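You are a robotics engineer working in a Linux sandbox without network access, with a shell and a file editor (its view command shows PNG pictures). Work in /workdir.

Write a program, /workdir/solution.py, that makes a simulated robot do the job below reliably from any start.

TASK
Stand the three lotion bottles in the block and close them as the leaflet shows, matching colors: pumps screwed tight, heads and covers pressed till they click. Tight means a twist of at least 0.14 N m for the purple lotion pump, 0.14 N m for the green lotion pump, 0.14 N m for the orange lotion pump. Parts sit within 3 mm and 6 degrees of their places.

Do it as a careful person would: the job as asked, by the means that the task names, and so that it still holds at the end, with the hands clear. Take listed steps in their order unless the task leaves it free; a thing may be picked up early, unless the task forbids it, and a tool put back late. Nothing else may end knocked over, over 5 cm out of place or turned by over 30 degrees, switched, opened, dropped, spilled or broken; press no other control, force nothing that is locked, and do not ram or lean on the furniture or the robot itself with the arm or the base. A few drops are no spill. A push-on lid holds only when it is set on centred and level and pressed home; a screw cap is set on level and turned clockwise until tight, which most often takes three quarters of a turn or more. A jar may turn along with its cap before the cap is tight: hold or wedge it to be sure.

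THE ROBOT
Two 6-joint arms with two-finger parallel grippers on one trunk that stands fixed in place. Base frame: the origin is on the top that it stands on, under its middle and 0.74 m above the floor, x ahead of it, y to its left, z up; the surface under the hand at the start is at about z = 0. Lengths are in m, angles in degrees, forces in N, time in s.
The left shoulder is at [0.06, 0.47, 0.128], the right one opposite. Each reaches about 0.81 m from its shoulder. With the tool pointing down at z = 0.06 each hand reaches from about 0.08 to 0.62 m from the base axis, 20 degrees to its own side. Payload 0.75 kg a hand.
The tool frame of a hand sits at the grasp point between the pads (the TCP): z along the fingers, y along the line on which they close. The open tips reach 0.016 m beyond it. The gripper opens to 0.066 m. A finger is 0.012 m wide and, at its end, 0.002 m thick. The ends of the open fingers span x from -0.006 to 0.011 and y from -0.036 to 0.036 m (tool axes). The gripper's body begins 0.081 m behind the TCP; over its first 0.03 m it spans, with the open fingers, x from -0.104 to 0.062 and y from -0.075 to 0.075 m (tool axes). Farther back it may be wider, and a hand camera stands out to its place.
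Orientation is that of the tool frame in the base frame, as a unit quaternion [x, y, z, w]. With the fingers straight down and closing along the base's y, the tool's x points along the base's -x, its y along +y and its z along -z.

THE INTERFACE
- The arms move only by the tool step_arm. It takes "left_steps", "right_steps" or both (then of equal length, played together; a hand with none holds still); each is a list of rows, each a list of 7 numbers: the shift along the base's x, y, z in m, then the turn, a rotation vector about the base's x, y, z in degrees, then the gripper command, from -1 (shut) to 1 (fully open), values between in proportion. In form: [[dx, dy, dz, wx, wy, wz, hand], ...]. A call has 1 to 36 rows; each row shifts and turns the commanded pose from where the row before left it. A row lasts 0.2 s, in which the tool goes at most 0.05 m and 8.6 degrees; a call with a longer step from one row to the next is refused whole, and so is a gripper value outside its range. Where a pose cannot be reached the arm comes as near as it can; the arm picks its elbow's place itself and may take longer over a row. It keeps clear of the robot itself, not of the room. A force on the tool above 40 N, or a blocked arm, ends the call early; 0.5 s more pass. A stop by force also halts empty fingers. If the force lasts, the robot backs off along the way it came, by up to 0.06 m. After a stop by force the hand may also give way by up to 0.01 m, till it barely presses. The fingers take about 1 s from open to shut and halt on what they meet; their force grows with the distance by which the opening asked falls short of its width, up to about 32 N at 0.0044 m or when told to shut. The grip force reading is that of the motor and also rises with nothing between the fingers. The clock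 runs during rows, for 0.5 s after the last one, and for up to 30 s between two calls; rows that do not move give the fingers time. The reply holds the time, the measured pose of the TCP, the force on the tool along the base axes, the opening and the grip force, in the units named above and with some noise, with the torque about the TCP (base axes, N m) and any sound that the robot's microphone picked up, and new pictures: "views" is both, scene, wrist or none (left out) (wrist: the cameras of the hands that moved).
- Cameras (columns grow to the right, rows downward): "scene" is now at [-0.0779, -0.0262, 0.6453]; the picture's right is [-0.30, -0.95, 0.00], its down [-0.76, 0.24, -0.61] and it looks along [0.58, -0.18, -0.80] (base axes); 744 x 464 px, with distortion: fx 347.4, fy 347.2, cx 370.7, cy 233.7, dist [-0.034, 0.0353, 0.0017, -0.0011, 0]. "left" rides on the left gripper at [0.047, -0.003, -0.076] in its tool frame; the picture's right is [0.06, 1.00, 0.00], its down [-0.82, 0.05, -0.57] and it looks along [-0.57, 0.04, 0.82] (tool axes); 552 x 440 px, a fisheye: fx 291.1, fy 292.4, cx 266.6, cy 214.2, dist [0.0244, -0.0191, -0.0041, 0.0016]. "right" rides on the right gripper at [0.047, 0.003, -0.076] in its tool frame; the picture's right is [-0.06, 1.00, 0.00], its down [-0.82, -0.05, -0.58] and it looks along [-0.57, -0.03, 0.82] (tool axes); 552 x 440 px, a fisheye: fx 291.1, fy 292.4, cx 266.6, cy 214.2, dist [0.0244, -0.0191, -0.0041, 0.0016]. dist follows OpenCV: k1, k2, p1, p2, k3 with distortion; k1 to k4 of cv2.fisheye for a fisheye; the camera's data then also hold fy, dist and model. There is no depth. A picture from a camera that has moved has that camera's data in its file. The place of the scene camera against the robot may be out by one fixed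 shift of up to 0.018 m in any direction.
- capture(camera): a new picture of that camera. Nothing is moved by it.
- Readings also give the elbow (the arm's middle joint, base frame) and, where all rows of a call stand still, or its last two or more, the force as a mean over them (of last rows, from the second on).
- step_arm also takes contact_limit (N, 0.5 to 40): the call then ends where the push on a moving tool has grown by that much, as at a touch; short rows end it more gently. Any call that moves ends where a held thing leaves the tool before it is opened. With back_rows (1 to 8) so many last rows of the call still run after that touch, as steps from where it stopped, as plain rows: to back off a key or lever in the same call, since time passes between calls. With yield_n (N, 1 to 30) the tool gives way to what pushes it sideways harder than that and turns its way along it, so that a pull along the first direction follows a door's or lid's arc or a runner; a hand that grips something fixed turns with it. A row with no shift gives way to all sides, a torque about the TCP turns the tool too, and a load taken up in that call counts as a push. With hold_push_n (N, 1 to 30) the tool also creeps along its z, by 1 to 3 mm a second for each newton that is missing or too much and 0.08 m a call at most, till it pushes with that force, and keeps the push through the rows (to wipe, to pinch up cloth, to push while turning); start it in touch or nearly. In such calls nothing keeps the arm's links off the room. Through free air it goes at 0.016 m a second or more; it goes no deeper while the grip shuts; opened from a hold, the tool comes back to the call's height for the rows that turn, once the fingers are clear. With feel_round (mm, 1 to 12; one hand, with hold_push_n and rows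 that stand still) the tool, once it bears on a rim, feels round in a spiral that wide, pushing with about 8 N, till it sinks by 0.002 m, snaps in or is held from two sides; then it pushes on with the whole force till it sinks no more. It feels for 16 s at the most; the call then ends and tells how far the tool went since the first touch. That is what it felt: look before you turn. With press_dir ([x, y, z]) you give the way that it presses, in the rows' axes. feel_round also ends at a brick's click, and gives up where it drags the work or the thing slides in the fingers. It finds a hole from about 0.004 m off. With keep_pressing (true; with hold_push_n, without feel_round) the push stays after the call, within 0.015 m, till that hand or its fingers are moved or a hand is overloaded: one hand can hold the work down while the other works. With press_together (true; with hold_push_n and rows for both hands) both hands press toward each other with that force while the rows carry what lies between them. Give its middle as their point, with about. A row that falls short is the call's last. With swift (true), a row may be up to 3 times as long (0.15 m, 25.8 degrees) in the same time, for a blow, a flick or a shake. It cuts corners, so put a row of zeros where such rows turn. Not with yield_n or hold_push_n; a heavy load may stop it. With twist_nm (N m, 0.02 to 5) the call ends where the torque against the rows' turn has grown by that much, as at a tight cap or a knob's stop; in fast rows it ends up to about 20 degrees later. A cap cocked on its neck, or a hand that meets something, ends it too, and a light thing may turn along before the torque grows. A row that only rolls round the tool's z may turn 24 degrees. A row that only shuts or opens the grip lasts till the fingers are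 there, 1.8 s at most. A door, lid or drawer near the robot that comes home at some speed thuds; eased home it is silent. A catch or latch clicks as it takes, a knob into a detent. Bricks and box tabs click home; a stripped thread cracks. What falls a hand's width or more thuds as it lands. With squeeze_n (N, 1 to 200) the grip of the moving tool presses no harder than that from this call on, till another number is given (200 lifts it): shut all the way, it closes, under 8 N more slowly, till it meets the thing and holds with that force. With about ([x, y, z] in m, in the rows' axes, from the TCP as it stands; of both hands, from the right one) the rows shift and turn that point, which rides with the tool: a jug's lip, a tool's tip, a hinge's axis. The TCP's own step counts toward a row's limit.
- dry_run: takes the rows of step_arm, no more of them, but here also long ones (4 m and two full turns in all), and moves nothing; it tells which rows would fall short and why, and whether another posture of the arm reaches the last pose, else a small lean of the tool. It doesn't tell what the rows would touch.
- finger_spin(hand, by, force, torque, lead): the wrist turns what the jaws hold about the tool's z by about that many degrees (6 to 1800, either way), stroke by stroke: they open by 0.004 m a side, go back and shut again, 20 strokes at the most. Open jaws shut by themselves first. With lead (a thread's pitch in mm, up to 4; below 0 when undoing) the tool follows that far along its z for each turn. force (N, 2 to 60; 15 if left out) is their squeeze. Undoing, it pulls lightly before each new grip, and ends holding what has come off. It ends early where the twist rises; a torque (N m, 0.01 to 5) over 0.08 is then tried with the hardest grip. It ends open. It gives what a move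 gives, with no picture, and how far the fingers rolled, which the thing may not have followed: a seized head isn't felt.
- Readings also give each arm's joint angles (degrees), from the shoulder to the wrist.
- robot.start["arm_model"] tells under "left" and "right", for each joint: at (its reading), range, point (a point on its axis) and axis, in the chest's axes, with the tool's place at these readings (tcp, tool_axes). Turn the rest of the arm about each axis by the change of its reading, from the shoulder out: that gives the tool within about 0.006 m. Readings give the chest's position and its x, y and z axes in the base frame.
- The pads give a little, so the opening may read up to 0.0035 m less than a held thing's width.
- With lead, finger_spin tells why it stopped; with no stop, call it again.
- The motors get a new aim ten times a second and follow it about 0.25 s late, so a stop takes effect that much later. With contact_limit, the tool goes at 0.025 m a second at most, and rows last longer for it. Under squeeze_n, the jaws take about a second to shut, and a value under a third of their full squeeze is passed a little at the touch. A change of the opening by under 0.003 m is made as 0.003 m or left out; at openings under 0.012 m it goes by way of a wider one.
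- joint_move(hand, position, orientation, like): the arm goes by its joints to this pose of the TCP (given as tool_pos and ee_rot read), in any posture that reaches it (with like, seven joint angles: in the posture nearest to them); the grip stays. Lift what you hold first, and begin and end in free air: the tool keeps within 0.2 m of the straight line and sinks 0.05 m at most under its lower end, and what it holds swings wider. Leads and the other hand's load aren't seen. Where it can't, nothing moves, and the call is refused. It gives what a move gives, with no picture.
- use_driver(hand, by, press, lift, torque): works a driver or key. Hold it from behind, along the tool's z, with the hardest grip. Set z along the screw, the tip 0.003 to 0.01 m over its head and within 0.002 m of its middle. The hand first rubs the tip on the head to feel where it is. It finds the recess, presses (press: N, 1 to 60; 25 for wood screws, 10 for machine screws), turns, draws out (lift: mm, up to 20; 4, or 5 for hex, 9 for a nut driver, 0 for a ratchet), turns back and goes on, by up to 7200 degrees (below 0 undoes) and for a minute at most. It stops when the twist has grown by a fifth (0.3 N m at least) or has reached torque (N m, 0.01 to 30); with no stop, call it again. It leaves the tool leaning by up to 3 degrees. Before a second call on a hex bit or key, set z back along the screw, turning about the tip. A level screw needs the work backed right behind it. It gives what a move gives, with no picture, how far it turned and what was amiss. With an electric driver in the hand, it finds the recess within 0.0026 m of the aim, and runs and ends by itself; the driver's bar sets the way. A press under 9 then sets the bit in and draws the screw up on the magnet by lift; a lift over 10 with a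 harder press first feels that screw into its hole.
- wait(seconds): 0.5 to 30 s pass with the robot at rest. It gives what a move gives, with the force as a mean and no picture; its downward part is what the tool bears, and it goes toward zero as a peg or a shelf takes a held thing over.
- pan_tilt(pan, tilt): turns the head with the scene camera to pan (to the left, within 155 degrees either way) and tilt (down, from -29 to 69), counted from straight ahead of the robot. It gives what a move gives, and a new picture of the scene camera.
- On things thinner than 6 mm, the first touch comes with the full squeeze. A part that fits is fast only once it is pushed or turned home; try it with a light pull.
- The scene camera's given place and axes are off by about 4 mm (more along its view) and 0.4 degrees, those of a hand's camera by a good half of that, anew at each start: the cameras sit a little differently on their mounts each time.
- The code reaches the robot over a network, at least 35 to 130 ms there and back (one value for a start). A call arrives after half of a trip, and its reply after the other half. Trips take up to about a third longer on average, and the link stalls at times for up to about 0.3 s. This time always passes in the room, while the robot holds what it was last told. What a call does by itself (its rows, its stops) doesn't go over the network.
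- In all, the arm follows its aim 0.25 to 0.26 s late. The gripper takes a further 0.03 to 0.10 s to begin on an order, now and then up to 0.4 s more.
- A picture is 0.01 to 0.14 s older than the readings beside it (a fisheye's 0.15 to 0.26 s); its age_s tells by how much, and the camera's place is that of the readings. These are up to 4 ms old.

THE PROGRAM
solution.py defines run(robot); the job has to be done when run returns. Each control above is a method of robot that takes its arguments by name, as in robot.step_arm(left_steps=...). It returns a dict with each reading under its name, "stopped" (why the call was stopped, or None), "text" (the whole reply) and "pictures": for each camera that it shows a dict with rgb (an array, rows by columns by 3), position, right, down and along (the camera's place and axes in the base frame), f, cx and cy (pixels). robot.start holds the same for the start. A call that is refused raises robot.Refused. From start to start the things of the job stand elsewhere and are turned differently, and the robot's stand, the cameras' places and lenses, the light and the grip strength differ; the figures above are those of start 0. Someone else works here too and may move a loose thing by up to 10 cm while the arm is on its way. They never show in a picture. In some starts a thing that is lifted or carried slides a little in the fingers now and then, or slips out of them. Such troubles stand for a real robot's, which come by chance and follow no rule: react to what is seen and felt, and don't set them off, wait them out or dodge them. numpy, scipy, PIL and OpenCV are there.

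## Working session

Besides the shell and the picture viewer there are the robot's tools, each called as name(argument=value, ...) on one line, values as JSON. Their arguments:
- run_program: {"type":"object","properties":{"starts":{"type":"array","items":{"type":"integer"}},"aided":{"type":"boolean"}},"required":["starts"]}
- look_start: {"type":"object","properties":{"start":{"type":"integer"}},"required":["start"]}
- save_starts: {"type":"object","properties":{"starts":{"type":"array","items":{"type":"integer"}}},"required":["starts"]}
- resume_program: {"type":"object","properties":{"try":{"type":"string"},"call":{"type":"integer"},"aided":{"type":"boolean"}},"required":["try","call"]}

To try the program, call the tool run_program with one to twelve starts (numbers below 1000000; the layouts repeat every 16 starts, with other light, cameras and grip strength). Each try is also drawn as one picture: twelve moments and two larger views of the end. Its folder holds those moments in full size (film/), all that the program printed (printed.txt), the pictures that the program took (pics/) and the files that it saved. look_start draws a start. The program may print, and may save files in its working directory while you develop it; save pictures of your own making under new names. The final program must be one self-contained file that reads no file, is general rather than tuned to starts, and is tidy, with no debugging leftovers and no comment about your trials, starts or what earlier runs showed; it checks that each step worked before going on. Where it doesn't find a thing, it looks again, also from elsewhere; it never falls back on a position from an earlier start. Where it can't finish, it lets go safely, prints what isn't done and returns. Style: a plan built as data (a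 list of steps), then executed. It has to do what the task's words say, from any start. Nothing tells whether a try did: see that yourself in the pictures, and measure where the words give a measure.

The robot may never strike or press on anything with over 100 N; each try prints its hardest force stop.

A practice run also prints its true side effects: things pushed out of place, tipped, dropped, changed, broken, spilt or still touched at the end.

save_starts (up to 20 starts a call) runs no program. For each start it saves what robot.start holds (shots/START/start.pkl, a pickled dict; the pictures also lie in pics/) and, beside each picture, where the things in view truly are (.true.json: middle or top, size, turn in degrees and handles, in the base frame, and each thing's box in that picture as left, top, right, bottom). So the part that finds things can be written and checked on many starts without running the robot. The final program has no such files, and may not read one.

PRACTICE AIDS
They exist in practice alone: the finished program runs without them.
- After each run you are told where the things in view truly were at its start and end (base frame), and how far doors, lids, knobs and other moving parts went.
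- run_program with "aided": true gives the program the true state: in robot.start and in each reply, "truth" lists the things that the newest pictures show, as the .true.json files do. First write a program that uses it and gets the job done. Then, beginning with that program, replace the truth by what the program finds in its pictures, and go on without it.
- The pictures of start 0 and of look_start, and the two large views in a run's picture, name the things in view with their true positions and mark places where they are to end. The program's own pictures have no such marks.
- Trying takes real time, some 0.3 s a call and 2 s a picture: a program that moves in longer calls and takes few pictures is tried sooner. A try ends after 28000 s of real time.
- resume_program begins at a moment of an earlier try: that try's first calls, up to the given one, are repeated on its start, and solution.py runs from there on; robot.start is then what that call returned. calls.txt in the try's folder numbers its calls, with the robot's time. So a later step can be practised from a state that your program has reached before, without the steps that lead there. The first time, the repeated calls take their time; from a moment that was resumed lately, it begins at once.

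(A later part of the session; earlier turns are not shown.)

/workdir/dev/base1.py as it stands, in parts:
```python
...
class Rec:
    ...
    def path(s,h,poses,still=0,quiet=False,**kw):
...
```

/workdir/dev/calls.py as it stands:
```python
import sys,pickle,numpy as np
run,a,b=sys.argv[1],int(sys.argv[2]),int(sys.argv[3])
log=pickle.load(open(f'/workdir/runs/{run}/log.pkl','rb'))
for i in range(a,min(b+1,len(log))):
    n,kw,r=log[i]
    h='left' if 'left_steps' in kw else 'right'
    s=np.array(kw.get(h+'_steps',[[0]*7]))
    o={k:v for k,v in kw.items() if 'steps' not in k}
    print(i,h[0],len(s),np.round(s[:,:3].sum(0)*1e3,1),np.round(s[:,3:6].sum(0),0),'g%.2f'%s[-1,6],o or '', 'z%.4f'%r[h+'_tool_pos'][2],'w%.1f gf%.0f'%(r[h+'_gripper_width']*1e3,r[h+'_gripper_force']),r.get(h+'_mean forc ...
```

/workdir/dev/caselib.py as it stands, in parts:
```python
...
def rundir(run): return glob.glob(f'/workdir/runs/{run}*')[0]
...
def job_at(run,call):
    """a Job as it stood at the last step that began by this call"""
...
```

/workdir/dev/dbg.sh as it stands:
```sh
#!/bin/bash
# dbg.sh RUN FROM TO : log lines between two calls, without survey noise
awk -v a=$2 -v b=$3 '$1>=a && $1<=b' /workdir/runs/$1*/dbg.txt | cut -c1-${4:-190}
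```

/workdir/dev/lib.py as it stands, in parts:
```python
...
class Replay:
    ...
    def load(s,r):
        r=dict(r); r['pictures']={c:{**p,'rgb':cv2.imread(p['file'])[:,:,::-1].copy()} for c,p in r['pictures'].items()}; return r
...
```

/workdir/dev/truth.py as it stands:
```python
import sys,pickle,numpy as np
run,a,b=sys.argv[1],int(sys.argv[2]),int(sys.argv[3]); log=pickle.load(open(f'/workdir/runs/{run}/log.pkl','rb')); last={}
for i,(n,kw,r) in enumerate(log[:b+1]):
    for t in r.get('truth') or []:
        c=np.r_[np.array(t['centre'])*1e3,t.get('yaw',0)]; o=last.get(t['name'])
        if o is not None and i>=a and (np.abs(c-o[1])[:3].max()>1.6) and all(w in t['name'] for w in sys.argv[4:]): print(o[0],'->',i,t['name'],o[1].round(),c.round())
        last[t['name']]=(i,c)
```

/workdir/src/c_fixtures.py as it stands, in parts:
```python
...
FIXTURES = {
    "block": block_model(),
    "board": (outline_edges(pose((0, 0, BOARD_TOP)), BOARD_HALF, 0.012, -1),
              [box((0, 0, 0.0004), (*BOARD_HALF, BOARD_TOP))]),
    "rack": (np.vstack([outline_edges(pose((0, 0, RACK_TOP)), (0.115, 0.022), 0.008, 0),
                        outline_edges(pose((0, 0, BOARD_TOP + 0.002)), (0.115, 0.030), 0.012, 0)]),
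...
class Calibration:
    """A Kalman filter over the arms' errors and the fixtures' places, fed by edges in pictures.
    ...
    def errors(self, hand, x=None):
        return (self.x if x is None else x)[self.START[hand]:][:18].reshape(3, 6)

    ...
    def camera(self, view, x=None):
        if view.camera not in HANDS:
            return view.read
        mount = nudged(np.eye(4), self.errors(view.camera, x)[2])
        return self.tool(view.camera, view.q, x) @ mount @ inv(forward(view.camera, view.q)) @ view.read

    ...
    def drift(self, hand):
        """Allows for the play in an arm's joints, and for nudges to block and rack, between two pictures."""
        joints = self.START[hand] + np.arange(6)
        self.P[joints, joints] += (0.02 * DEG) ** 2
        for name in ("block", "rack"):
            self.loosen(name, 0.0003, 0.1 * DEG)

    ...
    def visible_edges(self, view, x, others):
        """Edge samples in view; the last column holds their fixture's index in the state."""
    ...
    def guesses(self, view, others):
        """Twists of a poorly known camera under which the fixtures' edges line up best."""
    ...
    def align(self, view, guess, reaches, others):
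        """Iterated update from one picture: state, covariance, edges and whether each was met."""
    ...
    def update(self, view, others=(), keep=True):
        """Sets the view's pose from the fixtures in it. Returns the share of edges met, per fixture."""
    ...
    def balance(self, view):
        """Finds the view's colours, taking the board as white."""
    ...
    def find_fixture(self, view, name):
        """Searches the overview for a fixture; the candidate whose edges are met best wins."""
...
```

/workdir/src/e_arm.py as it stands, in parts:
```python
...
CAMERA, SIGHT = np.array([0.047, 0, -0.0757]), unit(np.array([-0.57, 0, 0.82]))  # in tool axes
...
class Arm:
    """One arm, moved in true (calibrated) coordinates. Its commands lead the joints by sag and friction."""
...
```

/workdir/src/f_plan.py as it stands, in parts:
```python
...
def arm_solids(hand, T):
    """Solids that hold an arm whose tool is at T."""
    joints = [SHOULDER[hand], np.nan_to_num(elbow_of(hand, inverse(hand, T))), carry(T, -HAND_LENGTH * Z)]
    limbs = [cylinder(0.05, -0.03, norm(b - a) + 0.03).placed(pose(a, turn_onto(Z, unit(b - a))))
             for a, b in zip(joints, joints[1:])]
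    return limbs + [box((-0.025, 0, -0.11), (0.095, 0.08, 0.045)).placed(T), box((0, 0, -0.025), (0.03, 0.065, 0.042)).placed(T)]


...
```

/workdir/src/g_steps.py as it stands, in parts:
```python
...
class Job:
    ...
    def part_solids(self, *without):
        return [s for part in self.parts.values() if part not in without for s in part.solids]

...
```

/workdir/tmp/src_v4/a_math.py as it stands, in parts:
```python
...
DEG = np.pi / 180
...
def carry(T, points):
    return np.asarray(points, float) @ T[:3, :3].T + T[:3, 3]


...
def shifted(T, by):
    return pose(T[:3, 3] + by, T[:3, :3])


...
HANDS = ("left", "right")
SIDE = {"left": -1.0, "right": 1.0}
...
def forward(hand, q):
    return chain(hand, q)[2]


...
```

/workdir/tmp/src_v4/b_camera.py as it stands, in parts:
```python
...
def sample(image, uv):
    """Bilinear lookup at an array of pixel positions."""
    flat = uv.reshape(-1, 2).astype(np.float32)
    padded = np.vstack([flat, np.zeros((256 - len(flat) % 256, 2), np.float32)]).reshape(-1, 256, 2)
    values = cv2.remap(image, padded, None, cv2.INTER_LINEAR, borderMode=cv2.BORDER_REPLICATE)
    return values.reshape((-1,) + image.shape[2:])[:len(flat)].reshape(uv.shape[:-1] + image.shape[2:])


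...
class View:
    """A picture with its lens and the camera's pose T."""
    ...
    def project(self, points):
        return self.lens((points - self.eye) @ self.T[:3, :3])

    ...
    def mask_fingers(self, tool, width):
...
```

```bash
cd /workdir && sh dev/dbg.sh 026_start36 378 403 200; python3 dev/calls.py 026_start36 384 403 | cut -c1-200;  sh dev/dbg.sh 026_start36 440 448 150 | grep -v "travel\|look"; sh dev/dbg.sh 026_start36 486 512 170
```

```text
378    travel left [357.7 9.0 168.5] [0.2 -0.1 -1.7][0.3 0.1 0.4]
379    look 1 bl 77/85 bo 38/39 ra 46/51 stray [0.0 0.1 -0.0][0.0 -0.0 0.0]
379 hold orange head q0.61 tool axes [0.1 0.1 0.1][-0.0 -0.1 0.0] w15.9
379 release lean 8 c0.08 q [57.3 37.4 45.9 -0.2 90.2 1.3]
379 refit orange pump q0.53 [0.2 0.0 0.0][-0.0 -0.0 -0.0]
380    move [1.0 -0.0 2.8][-0.3 -0.3 -0.1] [5.1, -9.0, 2.7]
381    move [0.2 0.2 2.2][-0.3 -0.0 -0.1] [4.9, -7.4, 2.3]
382    settle 1 [-0.1 0.5 -0.1][-0.2 0.0 -0.1]
383    move [-0.3 0.6 -2.3][0.3 -0.1 -0.1] [1.4, -1.2, 3.6]
385 t1035 felt orange head 0 [-0.5 0.2 -0.9][-0.3 -0.5 0.5] F [-2.7, 4.8, 5.0] T [-0.14, -0.13, -0.01] heard None | None
387    move [0.2 -0.4 4.6][-0.4 -0.2 -0.4] [1.7, -2.7, -0.5]
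388    look 1 bl 82/87 bo 48/48 ra 63/67 stray [-0.1 0.0 -0.0][0.0 0.0 -0.0]
388 refit orange head q0.70 [0.1 0.1 -0.8][0.0 -0.0 -0.0]
388 t1039 ===== press orange head
389    travel left [356.5 11.2 181.9] [-1.2 -0.3 -1.7][0.4 0.2 -0.1]
390    move [-0.5 0.3 -2.3][0.3 0.2 0.0] [4.1, -6.5, 1.1]
391    move [0.7 -0.0 -2.9][-0.1 -0.0 0.1] [4.9, -7.1, 2.2]
396    settle 5 [0.0 -0.5 -1.0][-0.2 -0.1 -0.2]
397    move [0.4 0.2 -0.9][0.3 -0.3 -0.2] [-0.2, 1.3, 3.1]
400 t1059 press orange head 15 [0.4 0.2 1.1][0.3 -0.3 -0.2] F [1.2, -0.5, 17.5] T [0.2, 0.09, 0.01] heard snap | None
401    move [0.3 -1.2 -4.7][0.4 0.3 -0.1] [-3.1, 5.8, -3.5]
403    look 1 bl 55/55 bo 52/52 ra 74/80 stray [-0.1 0.1 -0.1][0.0 0.0 -0.0]
403 refit orange head q0.31 [0.1 0.1 -1.8][-0.0 0.0 0.0]
403    trouble in execute : the orange head is not where it should be
384 l 10 [0. 0. 0.] [0. 0. 0.] g-1.00 {'hold_push_n': 14, 'press_dir': [0, 0, -1], 'feel_round': 3} z0.1428 w15.9 gf30 [-0.24, 0.15, 10.04] [-0.14, -0.13, -0.01]   
385 l 3 [0. 0. 0.] [0. 0. 0.] g-1.00  z0.1427 w15.9 gf30 [-2.33, 4.02, 4.45] [-0.12, -0.05, -0.01]   
386 l 3 [0. 0. 0.] [0. 0. 0.] g0.06  z0.1348 w34.8 gf0 [-2.27, 3.87, -0.01] [-0.13, -0.03, 0.01]   
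387 l 9 [-4.4  5.3 72.5] [-3. -2.  0.] g0.06  z0.1849 w34.8 gf0 [1.95, -2.73, -0.54] [0.08, 0.06, -0.02]   
388 l 2 [0. 0. 0.] [0. 0. 0.] g0.06 {'views': 'wrist'} z0.1853 w34.8 gf0 [2.34, -3.76, 0.02] [0.07, 0.08, -0.07]   pic
389 l 7 [ 1.7 -1.9 -9.4] [-5. -2. -1.] g-1.00  z0.1787 w0.0 gf23 [4.29, -7.13, 1.84] [0.1, 0.04, -0.01]   
390 l 5 [ 1.2  0.3 -4.7] [-0. -0.  0.] g-1.00  z0.1734 w0.0 gf24 [4.4, -7.44, 1.68] [0.09, 0.03, -0.01]   
391 l 5 [  0.8  -0.8 -12.8] [-0. -0. -0.] g-1.00  z0.1605 w0.0 gf23 [4.24, -7.23, 1.23] [0.12, 0.05, -0.01]   
392 l 4 [-0.8 -1.   1. ] [ 0.  0. -0.] g-1.00  z0.1635 w0.0 gf23 [-0.83, 1.3, -2.14] [-0.04, -0.07, 0.03]   
393 l 4 [-0.4 -0.1 -6.3] [ 0.  0. -0.] g-1.00  z0.1605 w0.0 gf23 [3.44, -5.02, 1.42] [0.12, 0.04, 0.01]   
394 l 4 [ 0.3 -0.9  3.2] [-0. -0. -0.] g-1.00  z0.1607 w0.0 gf23 [-0.37, 0.79, -2.07] [-0.1, -0.08, 0.02]   
395 l 4 [ 1.  -1.1  0.5] [-0. -0. -0.] g-1.00  z0.1660 w0.0 gf24 [-1.7, 2.98, -2.43] [-0.09, -0.1, -0.02]   
396 l 4 [-0.5  1.3 -7.3] [ 1.  0. -0.] g-1.00  z0.1614 w0.0 gf24 [2.97, -3.89, 1.65] [0.07, 0.12, 0.0]   
397 l 6 [  0.4  -0.1 -16.8] [1. 1. 0.] g-1.00  z0.1565 w0.0 gf23 [-0.58, 1.86, 2.5] [0.05, -0.04, -0.01]   
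398 l 12 [0. 0. 0.] [0. 0. 0.] g-1.00 {'hold_push_n': 15, 'press_dir': [0, 0, -1]} z0.1549 w0.0 gf24 [0.89, -0.54, 15.09] [0.2, 0.09, 0.01] snap  
399 l 3 [0. 0. 0.] [0. 0. 0.] g-1.00  z0.1549 w0.0 gf24 [0.43, 0.02, 16.82] [0.22, 0.14, 0.0]   
400 l 4 [0.  0.  5.5] [0. 0. 0.] g-1.00  z0.1545 w0.0 gf24 [-1.98, 4.89, 6.28] [-0.02, -0.03, -0.01]   
401 l 9 [ 0.8 -1.3 46.8] [-1. -0. -0.] g-1.00  z0.1898 w0.0 gf24 [-3.76, 6.01, -2.46] [-0.06, -0.05, -0.04]   
402 l 3 [0. 0. 0.] [0. 0. 0.] g1.00  z0.1900 w66.0 gf0 [-2.09, 3.35, -1.27] [-0.02, 0.0, -0.01]   
403 l 2 [0. 0. 0.] [0. 0. 0.] g1.00 {'views': 'wrist'} z0.1900 w66.0 gf0 [-1.45, 2.2, -0.4] [-0.02, 0.01, 0.0]   pic
448 confirm purple cover q0.71 [0.2 -0.2 -0.2][-0.4 0.3 -1.2]
448 confirm purple head q0.80 [0.3 0.2 0.2][-2.2 -2.9 -0.4]
448 confirm green cover q0.65 [-0.5 0.1 0.4][0.8 0.2 -0.3]
448 confirm green head q0.86 [-0.0 -0.3 0.0][0.9 1.0 -0.2]
448 confirm green pump q0.78 [-0.2 0.2 0.3][0.2 0.1 -0.1]
448 confirm orange cover q0.75 [0.1 -0.1 0.1][0.2 0.4 -0.6]
448 confirm orange head q0.75 [0.0 1.3 -0.8][-10.7 -2.3 -0.0]
448 confirm orange pump q0.71 [0.4 0.1 -0.2][1.1 -0.8 0.1]
448 ##### surveyed
448 t1195 ===== place green head
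448 route green head left lean -9 w17 o35 c0.02  -> seat
486    look 1 bl 168/172 bo 63/64 ra 38/42 stray [0.0 -0.1 -0.0][0.0 -0.0 -0.0]
486 refit green head q0.66 [0.1 0.1 -0.1][-0.0 -0.0 0.0]
486 t1285 ===== place orange head
486 route orange head left lean 26 w17 o35 c0.08  -> seat
487    travel left [353.0 30.0 176.8] [1.4 0.8 -2.3][0.2 0.1 0.1]
488    look 1 bl 57/64 bo 45/45 ra 58/73 stray [0.0 -0.1 -0.0][-0.0 0.0 0.0]
488 refit orange head q0.68 [0.2 -0.3 0.1][0.0 0.0 -0.1]
489    move [0.6 -0.6 -0.7][-0.0 -0.1 0.2] [-2.1, 5.1, 0.4]
489    settle 0 [0.6 -0.6 -0.7][-0.0 -0.1 0.2]
490    move [-0.6 -1.0 2.2][0.1 -0.1 -0.2] [-2.3, 4.0, -0.2]
494    settle 4 [0.9 -0.1 0.5][-0.3 -0.3 -0.1]
496    move [-0.5 0.6 -6.1][0.9 0.5 -0.0] [-0.2, -0.7, -4.1]
497    look 1 bl 35/41 bo 42/43 ra 42/62 stray [0.0 -0.0 -0.0][-0.0 -0.0 -0.0]
497 hold orange head q0.21 tool axes [-0.1 0.0 -0.0][0.0 0.0 -0.0] w15.6
498    travel left [357.1 9.7 169.0] [-1.2 -0.5 0.2][-0.1 0.1 0.2]
499    look 1 bl 40/63 bo 44/44 ra 32/45 stray [0.0 -0.0 -0.1][0.0 -0.0 -0.0]
499 hold orange head q0.36 tool axes [-0.1 0.1 -0.0][0.0 0.0 -0.0] w15.6
499 release lean 16 c0.22 q [52.3 37.9 45.8 14.5 91.1 -63.5]
499 refit orange pump q0.11 [0.2 0.0 -0.0][-0.0 -0.0 -0.0]
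500    move [-0.5 -0.1 0.3][0.1 0.1 0.1] [0.6, -2.2, 6.5]
501    move [-0.4 0.3 9.2][-0.8 -0.4 -0.1] [2.9, -4.3, 0.5]
506    trouble in settle : the hand could not be brought into place
506    trouble in execute : the hand could not be brought into place
507    travel left [230.5 89.8 66.9] [-8.7 -3.1 0.1][-0.0 1.2 -0.9]
508    move [-9.6 -5.8 4.9][-1.2 0.7 -1.0] [-18.5, 2.1, 9.7]
510    move [15.3 3.3 -1.7][0.1 -0.9 1.1] [-2.8, -0.5, -2.3]
511    look 0 bl 22/82 bo 8/12 ra 1/4 stray [0.0 0.0 -0.0][0.0 0.0 0.0]
512    move [4.0 2.6 -0.8][0.1 -0.1 0.4] [1.3, -0.9, -2.5]
```

```bash
cd /workdir && grep -n "trouble\|=====" runs/026_start40/dbg.txt | cut -c1-120 | head -50; python3 dev/truth.py 026_start40 0 1054 green lotion pump;  sh dev/dbg.sh 026_start39 0 30 130 | head -30
```

```text
62:52 t181 ===== set_aside green pump
71:60    trouble in settle : the hand could not be brought into place
72:60    trouble in execute : the hand could not be brought into place
108:98    trouble in travel : the right arm has no free way
129:106 t346 ===== place purple bottle
153:127 t416 ===== place orange bottle
177:147 t479 ===== place green bottle
223:191 t590 ===== place purple pump
271:231 t700 ===== screw purple pump
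313:272 t808 ===== place orange pump
327:285    trouble in travel : the right arm was stopped: stopped in row 26 (right hand): the held thing left the tool; 
328:285    trouble in carry_to : the right arm was stopped: stopped in row 26 (right hand): the held thing left the tool
329:285    trouble in execute : the right arm was stopped: stopped in row 26 (right hand): the held thing left the tool;
365:322    trouble in travel : the right arm has no free way
385:329 t985 ===== place orange pump
410:353 t1060 ===== screw orange pump
435:379    trouble in execute : the block is not where it was
436:379    trouble in move : a pose is out of reach
471:417    trouble in travel : the right arm has no free way
476:421    trouble in travel : the right arm has no free way
489:423 t1268 ===== place green pump
497:429    trouble in settle : the hand could not be brought into place
498:429    trouble in execute : the hand could not be brought into place
519:451    trouble in travel : the left arm has no free way
553:475 t1429 ===== place orange pump
554:475 t1429 ===== screw orange pump
575:494 t1475 ===== place green pump
583:502    trouble in settle : the hand could not be brought into place
584:502    trouble in execute : the hand could not be brought into place
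599:518    trouble in travel : the left arm has no free way
639:546 t1634 ===== place green pump
647:552    trouble in settle : the hand could not be brought into place
648:552    trouble in execute : the hand could not be brought into place
663:568    trouble in travel : the left arm has no free way
689:594    trouble in travel : the right arm has no free way
702:596 t1790 ===== place green pump
710:602    trouble in settle : the hand could not be brought into place
711:602    trouble in execute : the hand could not be brought into place
732:626    trouble in travel : the left arm has no free way
766:650 t1954 ===== place green pump
774:656    trouble in settle : the hand could not be brought into place
775:656    trouble in execute : the hand could not be brought into place
831:702 t2112 ===== place orange head
856:722 t2165 ===== press orange head
857:722 t2165 ===== place purple head
882:749 t2224 ===== press purple head
883:749 t2224 ===== place orange cover
908:775 t2275 ===== press orange cover
909:775 t2275 ===== place purple cover
935:804 t2355 ===== press purple cover
429 -> 430 green lotion pump [316. -78.  25. -46.] [318. -80.  26. -47.]
430 -> 431 green lotion pump [318. -80.  26. -47.] [314. -78.  26. -44.]
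500 -> 501 green lotion pump [314. -78.  26. -45.] [319. -79.  25. -41.]
2    travel left [300.0 420.0 250.0] [0.5 -1.1 0.1][0.0 0.3 0.1]
3    travel right [300.0 -420.0 250.0] [2.2 -0.1 -0.3][0.3 0.3 0.0]
6    travel left [360.0 360.0 190.0] [-0.8 1.6 0.4][-0.5 0.0 0.3]
7    look 1 bl 182/326 bo 65/99 ra 80/104 stray [-0.0 -0.0 -0.0][0.0 -0.0 -0.0]
8    travel left [470.0 270.0 190.0] [0.6 0.2 -0.0][0.3 0.1 -0.0]
9    look 1 bl 267/296 bo 70/71 ra 55/57 stray [0.0 -0.1 -0.1][0.0 -0.0 0.1]
10    travel left [420.0 120.0 190.0] [0.3 0.1 0.1][-0.2 0.1 -0.2]
11    look 0 bl 94/200 bo 19/101 ra 9/22 stray [0.0 0.0 0.0][-0.0 -0.0 -0.0]
12    travel left [400.0 160.0 190.0] [-0.7 -1.8 0.4][-0.0 -0.1 -0.8]
13    look 0 bl 47/371 bo 2/39 ra 3/25 stray [0.0 -0.0 0.0][0.0 0.0 -0.0]
14    travel left [250.0 40.0 190.0] [1.9 1.0 0.4][-0.0 -0.0 0.6]
15    look 0 bl 30/281 bo 0/73 ra 9/58 stray [0.0 -0.0 -0.0][0.0 -0.0 -0.0]
16    travel left [300.0 140.0 200.0] [-1.6 -1.4 -3.3][0.1 0.4 -0.2]
17    look 0 bl 89/273 bo 25/64 stray [0.0 -0.0 0.0][0.0 0.0 0.0]
18    travel left [120.0 160.0 200.0] [2.4 2.6 1.7][-0.3 0.0 0.3]
19    look 0 bl 31/202 bo 0/45 stray [0.0 0.0 -0.0][-0.0 -0.0 -0.0]
20    travel left [150.0 120.0 210.0] [-2.1 -2.3 -2.4][0.4 0.3 0.2]
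21    look 0 bl 33/214 bo 2/74 ra 20/67 stray [0.0 0.0 0.0][-0.0 -0.0 -0.0]
22    travel left [250.0 260.0 200.0] [0.7 -0.1 0.7][0.4 0.3 -0.3]
23    look 1 bl 211/246 bo 23/28 ra 11/13 stray [0.3 -0.2 -0.2][-0.0 -0.1 0.0]
24    travel left [220.0 280.0 220.0] [0.2 1.1 0.1][0.8 -0.2 -0.3]
25    look 1 bl 91/154 bo 27/91 stray [0.2 -0.1 0.0][0.0 -0.0 -0.0]
26    travel left [300.0 420.0 250.0] [-0.5 -0.3 -0.7][-0.1 0.2 0.1]
26    trouble in survey : the left camera's pictures do not agree
29    travel left [381.1 390.6 190.0] [-0.6 -0.5 0.3][-0.2 0.3 0.1]
30    look 1 bl 209/293 bo 94/136 ra 84/105 stray [-0.0 -0.0 -0.0][0.0 -0.0 -0.0]
```

```bash
cd /workdir/dev && cat > t60.py <<'E'
"""t60.py RUN...: replay the first survey's calibration"""
from caselib import *
def first_views(run):
    R=Replay(os.path.basename(rundir(run))); 
    class L: state=None
    cal=Calibration(); arms={h:Arm(L,h,cal) for h in HANDS}; out={'left':[],'right':[],'scene':[]}
    for i,(n,kw,r) in enumerate(R.log[1:70]):
        if 'refused' in r: continue
        if n=='pan_tilt' and out['scene']: break
        for c,p in R.load(r)['pictures'].items():
            L.state=r; q=None if c=='scene' else arms[c].q; v=View(c,p,q)
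            if q is not None:
                a=arms[c]; a.camera_shifts.append(v.eye-carry(forward(c,q),CAMERA+0.0028*SIDE[c]*Y)); v.read=shifted(v.read,-np.mean(a.camera_shifts,0)); v.T=cal.camera(v)
                v.mask_fingers(a.pose,a.width); o=arms['left' if c=='right' else 'right']; v.screens=arm_solids(o.hand,o.pose)
            if len(out[c])<10: out[c].append(v)
    return out
def start(vs):
    cal=Calibration(); v=vs['scene'][0]; cal.balance(v)
    for n in FIXTURES: cal.find_fixture(v,n)
    return cal
if __name__=='__main__':
  for run in sys.argv[1:]:
    vs=first_views(run); cal0=start(vs); res=[]
    for first in ([1,2,4] if run[:3]<'026' else [0,1,3]):
        cal=copy.deepcopy(cal0); s=''
        for h in HANDS:
            ms=[]
            for v in vs[h][first:]+vs[h][:first]:
                cal.drift(h); ms.append(np.concatenate(list(cal.update(v).values())))
            if ms: s+=' %d(%d)'%(100*np.concatenate(ms).mean(),100*ms[0].mean())
        res.append(s)
    print(run,' |'.join(res),flush=True)
E
export OMP_NUM_THREADS=1 OPENBLAS_NUM_THREADS=1
(timeout 560 python3 t60.py 026_start39 026_start36 025_start32 025_start34 025_start35 025_start37 025_start38 025_start39 > ../tmp/o1 2>&1 & timeout 560 python3 t60.py 026_start40 026_start47 025_start42 025_start43 025_start44 025_start46 024_start16 024_start18 024_start19 024_start25 > ../tmp/o2 2>&1; wait); cat ../tmp/o1 ../tmp/o2
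```

```text
026_start39  41(61) | 88(93) | 87(95)
026_start36  90(78) 85(78) | 90(95) 85(87) | 90(93) 85(83)
025_start32  76(65) 86(72) | 87(87) 87(86) | 87(91) 87(91)
025_start34  86(77) 78(68) | 86(94) 78(78) | 86(91) 78(79)
025_start35  90(80) 77(65) | 90(97) 77(69) | 90(92) 76(75)
025_start37  89(76) 85(77) | 89(94) 84(84) | 89(92) 84(83)
025_start38  88(76) 76(64) | 88(93) 75(72) | 88(92) 76(72)
025_start39  42(63) 83(70) | 89(94) 83(86) | 89(95) 77(84)
026_start40  81(77) 82(72) | 90(93) 82(73) | 90(91) 82(84)
026_start47  90(80) 81(74) | 90(90) 81(81) | 90(94) 81(88)
025_start42  86(74) 86(71) | 86(81) 86(87) | 86(89) 86(90)
025_start43  90(76) 79(67) | 85(94) 79(86) | 89(93) 78(78)
025_start44  83(68) 84(72) | 83(85) 85(87) | 82(90) 84(87)
025_start46  89(74) 83(72) | 89(95) 83(87) | 89(95) 83(80)
024_start16  87(70) 86(72) | 86(85) 86(86) | 86(87) 86(89)
024_start18  90(80) 79(69) | 90(93) 79(76) | 90(94) 79(81)
024_start19  87(75) 82(75) | 87(93) 83(85) | 87(95) 83(81)
024_start25  88(80) 80(71) | 87(95) 80(82) | 87(90) 80(83)
```

```bash
cd /workdir && sh dev/dbg.sh 026_start40 52 62 170; python3 dev/calls.py 026_start40 54 62 | cut -c1-200; sh dev/dbg.sh 026_start40 423 430 170 | grep -v confirm; python3 dev/calls.py 026_start40 425 431 | cut -c1-200; sh dev/dbg.sh 026_start40 272 287 170;  python3 dev/truth.py 026_start40 270 330 orange; sh dev/dbg.sh 026_start40 370 381 170
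```

```text
52    look 1 bl 218/252 bo 2/11 ra 13/13 stray [-0.1 0.1 -0.3][0.0 0.1 0.0]
52 found green bottle q0.71 m0.8 [112.8 231.5 21.5] tilt 91
52 found orange cover q0.63 m1.0 [186.1 -69.8 27.5] tilt 0
52 found orange head q0.61 m1.0 [249.2 -43.1 19.4] tilt 1
52 found orange pump q0.74 m1.0 [421.2 -1.1 25.5] tilt 92
52 found orange bottle q0.64 m0.8 [414.7 291.9 45.5] tilt 0
52 ##### surveyed
52 t181 ===== set_aside green pump
52 route green pump right lean -14 w30 o42 c1.42 slide -> [120.0 -200.0 15.4] up0
53    travel left [300.0 420.0 250.0] [0.2 1.8 -0.9][-0.2 0.4 -0.1]
54    travel right [338.4 -50.9 73.3] [-0.7 -1.5 4.2][0.4 -0.6 0.0]
55    look 1 bl 41/53 bo 19/19 ra 25/26 stray [0.0 0.0 0.1][0.0 -0.0 0.0]
55 refit green pump q0.75 [0.1 0.1 -0.1][-0.0 0.0 -0.8]
56    move [-0.2 1.6 1.4][0.1 0.1 0.3] [0.1, 0.5, 1.9]
58    settle 2 [-1.2 0.2 0.6][-0.3 0.3 0.3]
59    move [2.2 6.3 15.5][2.1 -1.3 0.7] [8.1, 14.3, 9.1]
60    trouble in settle : the hand could not be brought into place
60    trouble in execute : the hand could not be brought into place
61    move [1.0 -1.7 6.4][-0.3 -0.0 -1.0] [-5.4, -6.4, -1.9]
62    travel right [300.0 -420.0 250.0] [0.3 1.2 -2.3][-0.1 0.2 0.2]
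54 r 22 [  40.1  367.  -173.7] [-9. 12. 44.] g0.27  z0.0780 w42.0 gf0 [-4.63, -7.01, -1.28] [0.04, -0.07, 0.0]   
55 r 2 [0. 0. 0.] [0. 0. 0.] g0.27 {'views': 'wrist'} z0.0781 w42.0 gf0 [-4.5, -6.36, -0.86] [0.03, -0.07, -0.02]   pic
56 r 6 [ -2.1  -2.4 -21.6] [-1.  1. -1.] g0.27  z0.0600 w42.0 gf0 [0.73, 1.07, 1.99] [-0.1, 0.07, 0.01]   
57 r 4 [ 0.2 -1.1  2.7] [ 0. -0. -0.] g0.27  z0.0559 w41.8 gf0 [4.15, 7.78, 4.31] [-0.36, -0.01, 0.14]   
58 r 4 [2.6 0.8 9.4] [ 0. -1.  0.] g0.27  z0.0592 w42.0 gf0 [-3.13, -3.0, -1.76] [0.12, -0.04, 0.01]   
59 r 8 [ -2.4  -3.3 -15.5] [ 1. -1. -1.] g0.27  z0.0523 w41.4 gf0 [7.38, 14.7, 9.32] [-0.68, 0.0, 0.3]   
60 r 4 [-0.1  1.6  1.6] [0. 0. 0.] g0.27  z0.0526 w41.6 gf0 [2.65, 6.3, 4.9] [-0.21, -0.08, 0.21]   
61 r 8 [ 7.   6.5 45.3] [ 1. -0.  0.] g0.27  z0.0982 w42.0 gf0 [-5.05, -6.67, -1.3] [0.05, -0.06, -0.02]   
62 r 18 [ -44.5 -369.1  148. ] [  5. -11. -43.] g0.27  z0.2461 w42.0 gf0 [3.9, 1.35, 2.36] [0.01, 0.15, -0.03]   
423    travel right [300.0 -420.0 250.0] [1.0 -1.3 -0.8][-0.5 0.5 0.6]
423 ##### surveyed
423 t1268 ===== place green pump
423 route green pump right lean 24 w30 o37 c2.42 slide -> [200.0 -200.0 25.4] up0
424    travel right [314.3 -52.5 72.0] [0.6 -1.7 0.1][0.4 -0.1 -0.3]
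425    look 1 bl 18/23 bo 18/18 ra 27/33 stray [0.1 0.1 0.0][0.0 -0.0 0.0]
425 refit green pump q0.59 [0.1 0.2 -0.1][-0.2 0.2 0.2]
426    move [-0.4 0.5 0.6][0.7 -0.3 0.1] [-1.1, -2.3, 0.4]
426    settle 0 [-0.4 0.5 0.6][0.7 -0.3 0.1]
427    move [-2.2 4.0 6.3][0.5 -0.6 0.8] [-0.2, 5.2, 5.5]
429    trouble in settle : the hand could not be brought into place
429    trouble in execute : the hand could not be brought into place
430    move [5.2 -7.4 -2.8][-0.9 0.5 -1.4] [1.1, 0.4, -3.2]
425 r 2 [0. 0. 0.] [0. 0. 0.] g0.12 {'views': 'wrist'} z0.0695 w37.0 gf0 [-0.37, -1.52, 0.9] [0.08, -0.02, 0.01]   pic
426 r 5 [  6.   -0.9 -14. ] [-0.  0.  0.] g0.12  z0.0557 w37.0 gf0 [-0.17, -0.44, 1.19] [0.04, -0.05, 0.03]   
427 r 8 [  8.8  -4.4 -20.2] [-0.  0. -0.] g0.12  z0.0410 w36.7 gf0 [-0.82, 3.41, 4.81] [-0.29, -0.03, -0.08]   
428 r 4 [ 2.6 -3.4 -4.7] [-0.  0. -1.] g0.12  z0.0398 w36.5 gf0 [-2.81, 3.9, 7.9] [-0.38, -0.2, 0.0]   
429 r 4 [-1.3  0.7  2.2] [0. 0. 0.] g0.12  z0.0400 w36.5 gf0 [-2.23, 3.26, 6.53] [-0.36, -0.09, 0.07]   
430 r 9 [-13.2  11.4  61.4] [ 3. -1.  0.] g0.12  z0.0738 w37.0 gf0 [-0.02, -0.02, -2.88] [0.11, -0.08, 0.03]   
431 r 18 [ -23.3 -361.4  151.3] [ 17.  15. -43.] g0.12  z0.2448 w37.0 gf0 [3.87, 1.09, 1.68] [0.01, -0.12, -0.02]   
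272    move [1.3 -0.3 -2.4][0.1 0.2 0.4] [-0.2, -0.5, -2.8]
272 t808 ===== place orange pump
272 route orange pump right lean -19 w30 o42 c0.50  -> [200.0 -200.0 25.4] up0
273    travel left [300.0 420.0 250.0] [-0.0 0.8 1.3][0.2 0.2 -0.2]
274    travel right [428.0 -19.0 72.5] [-1.0 -1.6 2.8][-0.0 -0.1 0.1]
275    look 1 bl 51/55 bo 15/15 ra 30/40 stray [0.1 0.0 -0.1][0.0 -0.0 0.0]
275 refit orange pump q0.78 [3.7 0.1 -0.3][-0.1 -0.0 -0.3]
276    move [0.1 2.2 2.9][0.3 -0.3 0.0] [-4.7, -6.0, 0.4]
278    settle 2 [-0.6 0.9 2.1][-0.2 0.1 -0.3]
279    move [2.9 -2.0 -1.4][-0.2 -0.2 -0.5] [1.1, 0.7, 1.8]
280    settle 1 [-0.1 -0.3 -0.9][0.1 0.2 -0.1]
282    move [0.1 1.1 7.3][0.5 -0.4 0.4] [0.0, 0.4, -2.8]
283    look 1 bl 55/59 bo 10/10 ra 33/35 stray [-0.1 0.1 0.1][0.0 0.0 -0.0]
283 hold orange pump q0.48 tool axes [0.2 0.1 0.3][0.0 -0.1 -0.0] w29.4
283 hold orange pump q0.60 tool axes [-2.2 0.0 3.2][0.0 -0.1 -0.0] w29.4
285    trouble in travel : the right arm was stopped: stopped in row 26 (right hand): the held thing left the tool; the commanded pose is now the measured one
285    trouble in carry_to : the right arm was stopped: stopped in row 26 (right hand): the held thing left the tool; the commanded pose is now the measured one
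285    trouble in execute : the right arm was stopped: stopped in row 26 (right hand): the held thing left the tool; the commanded pose is now the measured one
286    move [1.5 0.4 1.2][-0.1 0.1 -0.4] [0.9, -0.2, -3.4]
287    travel right [300.0 -420.0 250.0] [-0.3 0.3 -2.8][-0.3 0.2 0.7]
281 -> 282 orange lotion pump [425.  17.  25.   0.] [425.  18.  68.  -8.]
283 -> 284 orange lotion pump [425.  18.  69.  -9.] [ 245.  -84.  131. -118.]
284 -> 285 orange lotion pump [ 245.  -84.  131. -118.] [ 200. -224.   26. -133.]
371    settle 2 [-0.3 2.2 -0.7][0.1 -0.0 0.3]
372    move [-0.7 -0.6 0.1][-0.3 -0.2 0.0] [-0.3, 0.6, 1.1]
372    settle 0 [-0.7 -0.6 1.7][-0.3 -0.2 0.0]
374 t1123 stroke orange pump 240 [-0.6 -1.8 -3.6][-0.6 -0.5 0.3] F [-1.4, 3.1, 3.3] T [-0.16, -0.06, 0.03] heard None | None
376    move [1.1 0.5 3.8][-0.1 -0.3 -0.1] [-5.4, 8.0, -2.0]
376 strokeplan left lean 0 count 33
378    travel left [353.8 4.8 153.5] [1.5 -2.2 0.6][0.7 0.1 -0.4]
379    look 0 bl 34/193 bo 0/20 ra 18/40 stray [0.0 -0.0 0.0][-0.0 0.0 0.0]
379    trouble in execute : the block is not where it was
379    trouble in move : a pose is out of reach
380    travel left [300.0 420.0 250.0] [0.6 -0.6 -2.3][-0.0 0.5 0.5]
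```

```bash
cd /workdir && python3 - <<'E'
import pickle,glob,os,cv2,numpy as np
d='runs/026_start40'; log=pickle.load(open(d+'/log.pkl','rb'))
files={c:sorted(glob.glob(d+f'/pics/*_{c}.png'),key=lambda f:int(os.path.basename(f).split('_')[0])) for c in('left','right','scene')}
m={}
for i,(n,kw,r) in enumerate(log):
    for c in r.get('pictures',{}): m[i]=files[c].pop(0)
print([(i,log[i][2]['pictures'][c].get('age_s')) for i in (368,379) if i in m for c in log[i][2]['pictures']], [k for k in m if 355<k<385])
ims=[cv2.imread(m[i]) for i in (55,425,[k for k in m if k<379][-1],379)]
cv2.imwrite('tmp/m1.png',np.vstack([np.hstack(ims[:2]),np.hstack(ims[2:])]))
E
python3 dev/calls.py 026_start40 373 380 | cut -c1-200; python3 dev/truth.py 026_start40 360 425
```

```text
[(368, 0.198), (379, 0.213)] [356, 368, 379, 381, 384]
373 l 3 [0. 0. 0.] [0. 0. 0.] g-1.00 {'squeeze_n': 200} z0.1172 w28.8 gf33 [0.85, 0.17, 2.05] [-0.04, 0.07, -0.03]   
374 l 35 [-0.  0.  0.] [  12.    9. -239.] g-1.00 {'twist_nm': 0.2, 'hold_push_n': 3, 'press_dir': [0, 0, -1]} z0.1140 w28.6 gf33 [1.22, -2.03, 11.0] [-0.16, -0.06, 0.03]   
375 l 3 [0. 0. 0.] [0. 0. 0.] g0.39  z0.1117 w45.6 gf0 [-0.51, 1.17, 0.94] [-0.11, -0.06, 0.02]   
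376 l 9 [ 2.4  1.5 49.9] [-0. -0.  1.] g0.39  z0.1595 w45.6 gf0 [-5.29, 8.31, -2.9] [-0.08, -0.09, 0.04]   
377 l 21 [-0.  -2.6  1.5] [ -6.  -4. 107.] g0.39  z0.1560 w45.6 gf0 [-1.1, 2.1, -0.4] [-0.03, 0.02, -0.01]   
378 l 20 [-0.3 -1.6 -1.7] [-4. -3. 87.] g0.39  z0.1564 w45.6 gf0 [-0.24, 0.39, -0.11] [-0.13, -0.02, -0.03]   
379 l 2 [0. 0. 0.] [0. 0. 0.] g0.39 {'views': 'wrist'} z0.1565 w45.6 gf0 [-2.44, 4.82, -1.86] [-0.14, -0.06, 0.0]   pic
380 l 25 [-59.4 422.   87.7] [  4.   3. -30.] g0.38  z0.2487 w45.6 gf0 [3.85, -1.45, 1.44] [-0.03, -0.15, -0.01]   
361 -> 362 orange lotion bottle [354.   5.  63. -89.] [354.   5.  66. -90.]
361 -> 362 orange lotion pump [354.   5.  86. -67.] [354.   5.  88. -67.]
362 -> 363 orange lotion bottle [354.   5.  66. -90.] [354.   5.  63. -92.]
362 -> 363 orange lotion pump [354.   5.  88. -67.] [354.   6.  84.  54.]
372 -> 373 orange lotion pump [354.   5.  83.  54.] [352.   6.  84.  56.]
373 -> 374 orange lotion pump [352.   6.  84.  56.] [353.   6.  81. 178.]
```

View /workdir/tmp/m1.png

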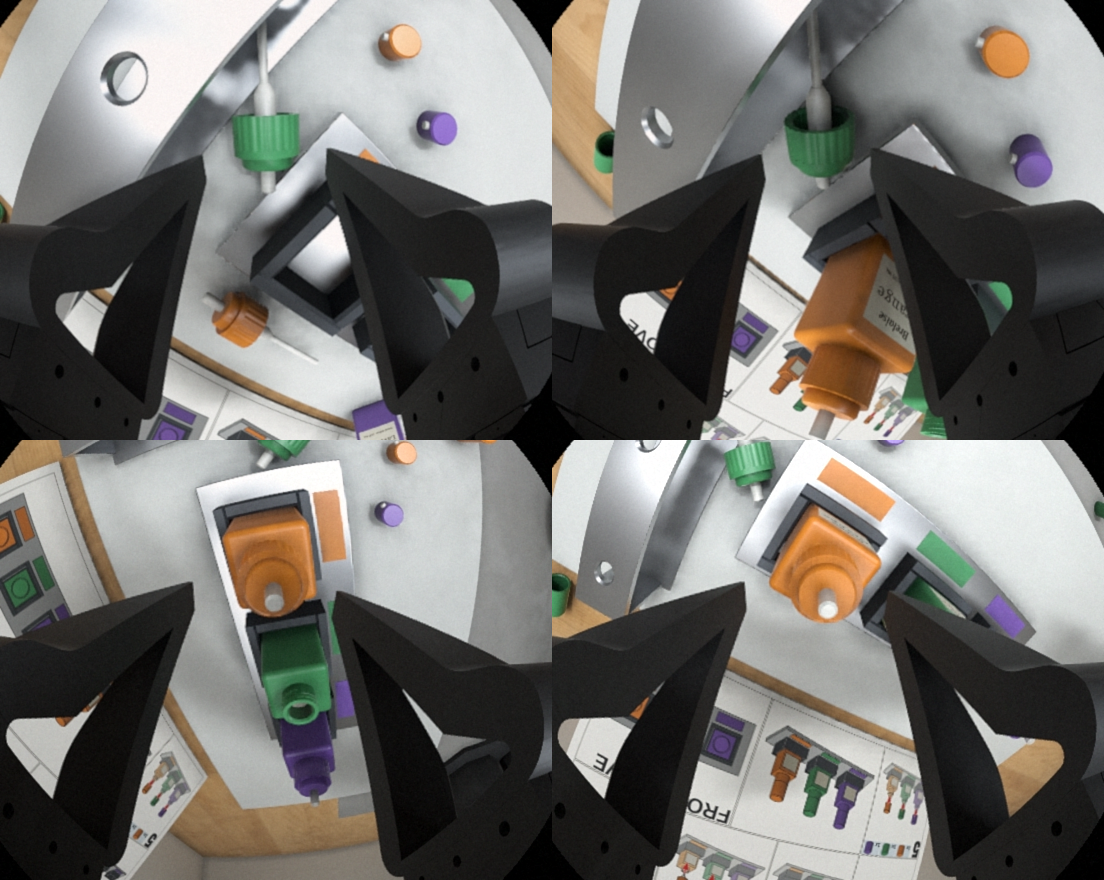

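```bash
cd /workdir/dev && cat > t61.py <<'E'
"""t61.py RUN CALL: overlay predicted fixture edges on the picture of a call, try aligning"""
from caselib import *
run,call=sys.argv[1],int(sys.argv[2]); j,st,cases=job_at(run,call); R=Replay(os.path.basename(rundir(run))); cal=j.calibration
for i in range(1,call+1):
    n,kw,r=R.log[i]
    for c,p in r.get('pictures',{}).items():
        if c=='scene': continue
        j.link.state=r; a=j.arms[c]; eye=np.array(p['position']); a.camera_shifts.append(eye-carry(forward(c,a.q),CAMERA+0.0028*SIDE[c]*Y))
        if i>st[0]:
            v=View(c,R.load(r)['pictures'][c],a.q); v.read=shifted(v.read,-np.mean(a.camera_shifts,0)); v.T=cal.camera(v); v.mask_fingers(a.pose,a.width)
            cal.drift(c); e0=cal.visible_edges(v,cal.x,j.part_solids()); uv0=v.project(e0[:,:3]); T0=v.T
            m=cal.update(v,j.part_solids()); print(i,(a.q/DEG).round(),{k:(x.sum(),len(x)) for k,x in m.items()},cal.errors(c)[0]/DEG, (a.camera_shifts[-1]-np.mean(a.camera_shifts,0))*1e3)
im=cv2.resize(cv2.imread(p['file']),None,fx=2,fy=2)
for u in uv0: cv2.circle(im,tuple((u*2+.5).round().astype(int)),2,(0,0,255),-1)
cv2.imwrite('/workdir/tmp/m1.png',im)
cal.STRAY={True:np.repeat([2*DEG,.003],3)}
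for g in cal.guesses(v,j.part_solids()):
    x,P,e,met=cal.align(v,g,(8,6,4,3,2,2),j.part_solids()); print(met.sum(),len(met),x[-6:-3]/DEG,x[-3:]*1e3)
E
python3 t61.py 026_start40 379
```

```text
356 [ 59.  50.  24.  -4. 108. 156.] {'block': (np.int64(216), 231), 'board': (np.int64(54), 54), 'rack': (np.int64(9), 10), 'leaflet': (np.int64(0), 0)} [-0.94  0.68  0.04  4.33 -1.53 -1.  ] [-0.06  0.08  0.15]
368 [ 58.  55.  14.  -3. 113. 133.] {'block': (np.int64(118), 166), 'board': (np.int64(62), 65), 'rack': (np.int64(1), 6), 'leaflet': (np.int64(0), 0)} [-0.98  0.63  0.07  4.33 -1.57 -1.02] [ 0.14  0.13 -0.08]
379 [ 59.  53.  18.  -4. 111.  88.] {'block': (np.int64(33), 192), 'board': (np.int64(0), 20), 'rack': (np.int64(18), 40), 'leaflet': (np.int64(0), 0)} [-0.98  0.63  0.07  4.33 -1.57 -1.02] [-0.02  0.12  0.01]
229 240 [-0.2   0.31 -0.44] [-2.94 -2.56 -2.07]
223 245 [-0.13  0.49 -0.46] [-2.38 -2.53 -1.64]
99 241 [-0.03  1.76 -2.24] [-1.33 -1.49 -1.16]
229 240 [-0.2   0.31 -0.44] [-2.96 -2.54 -2.07]
```

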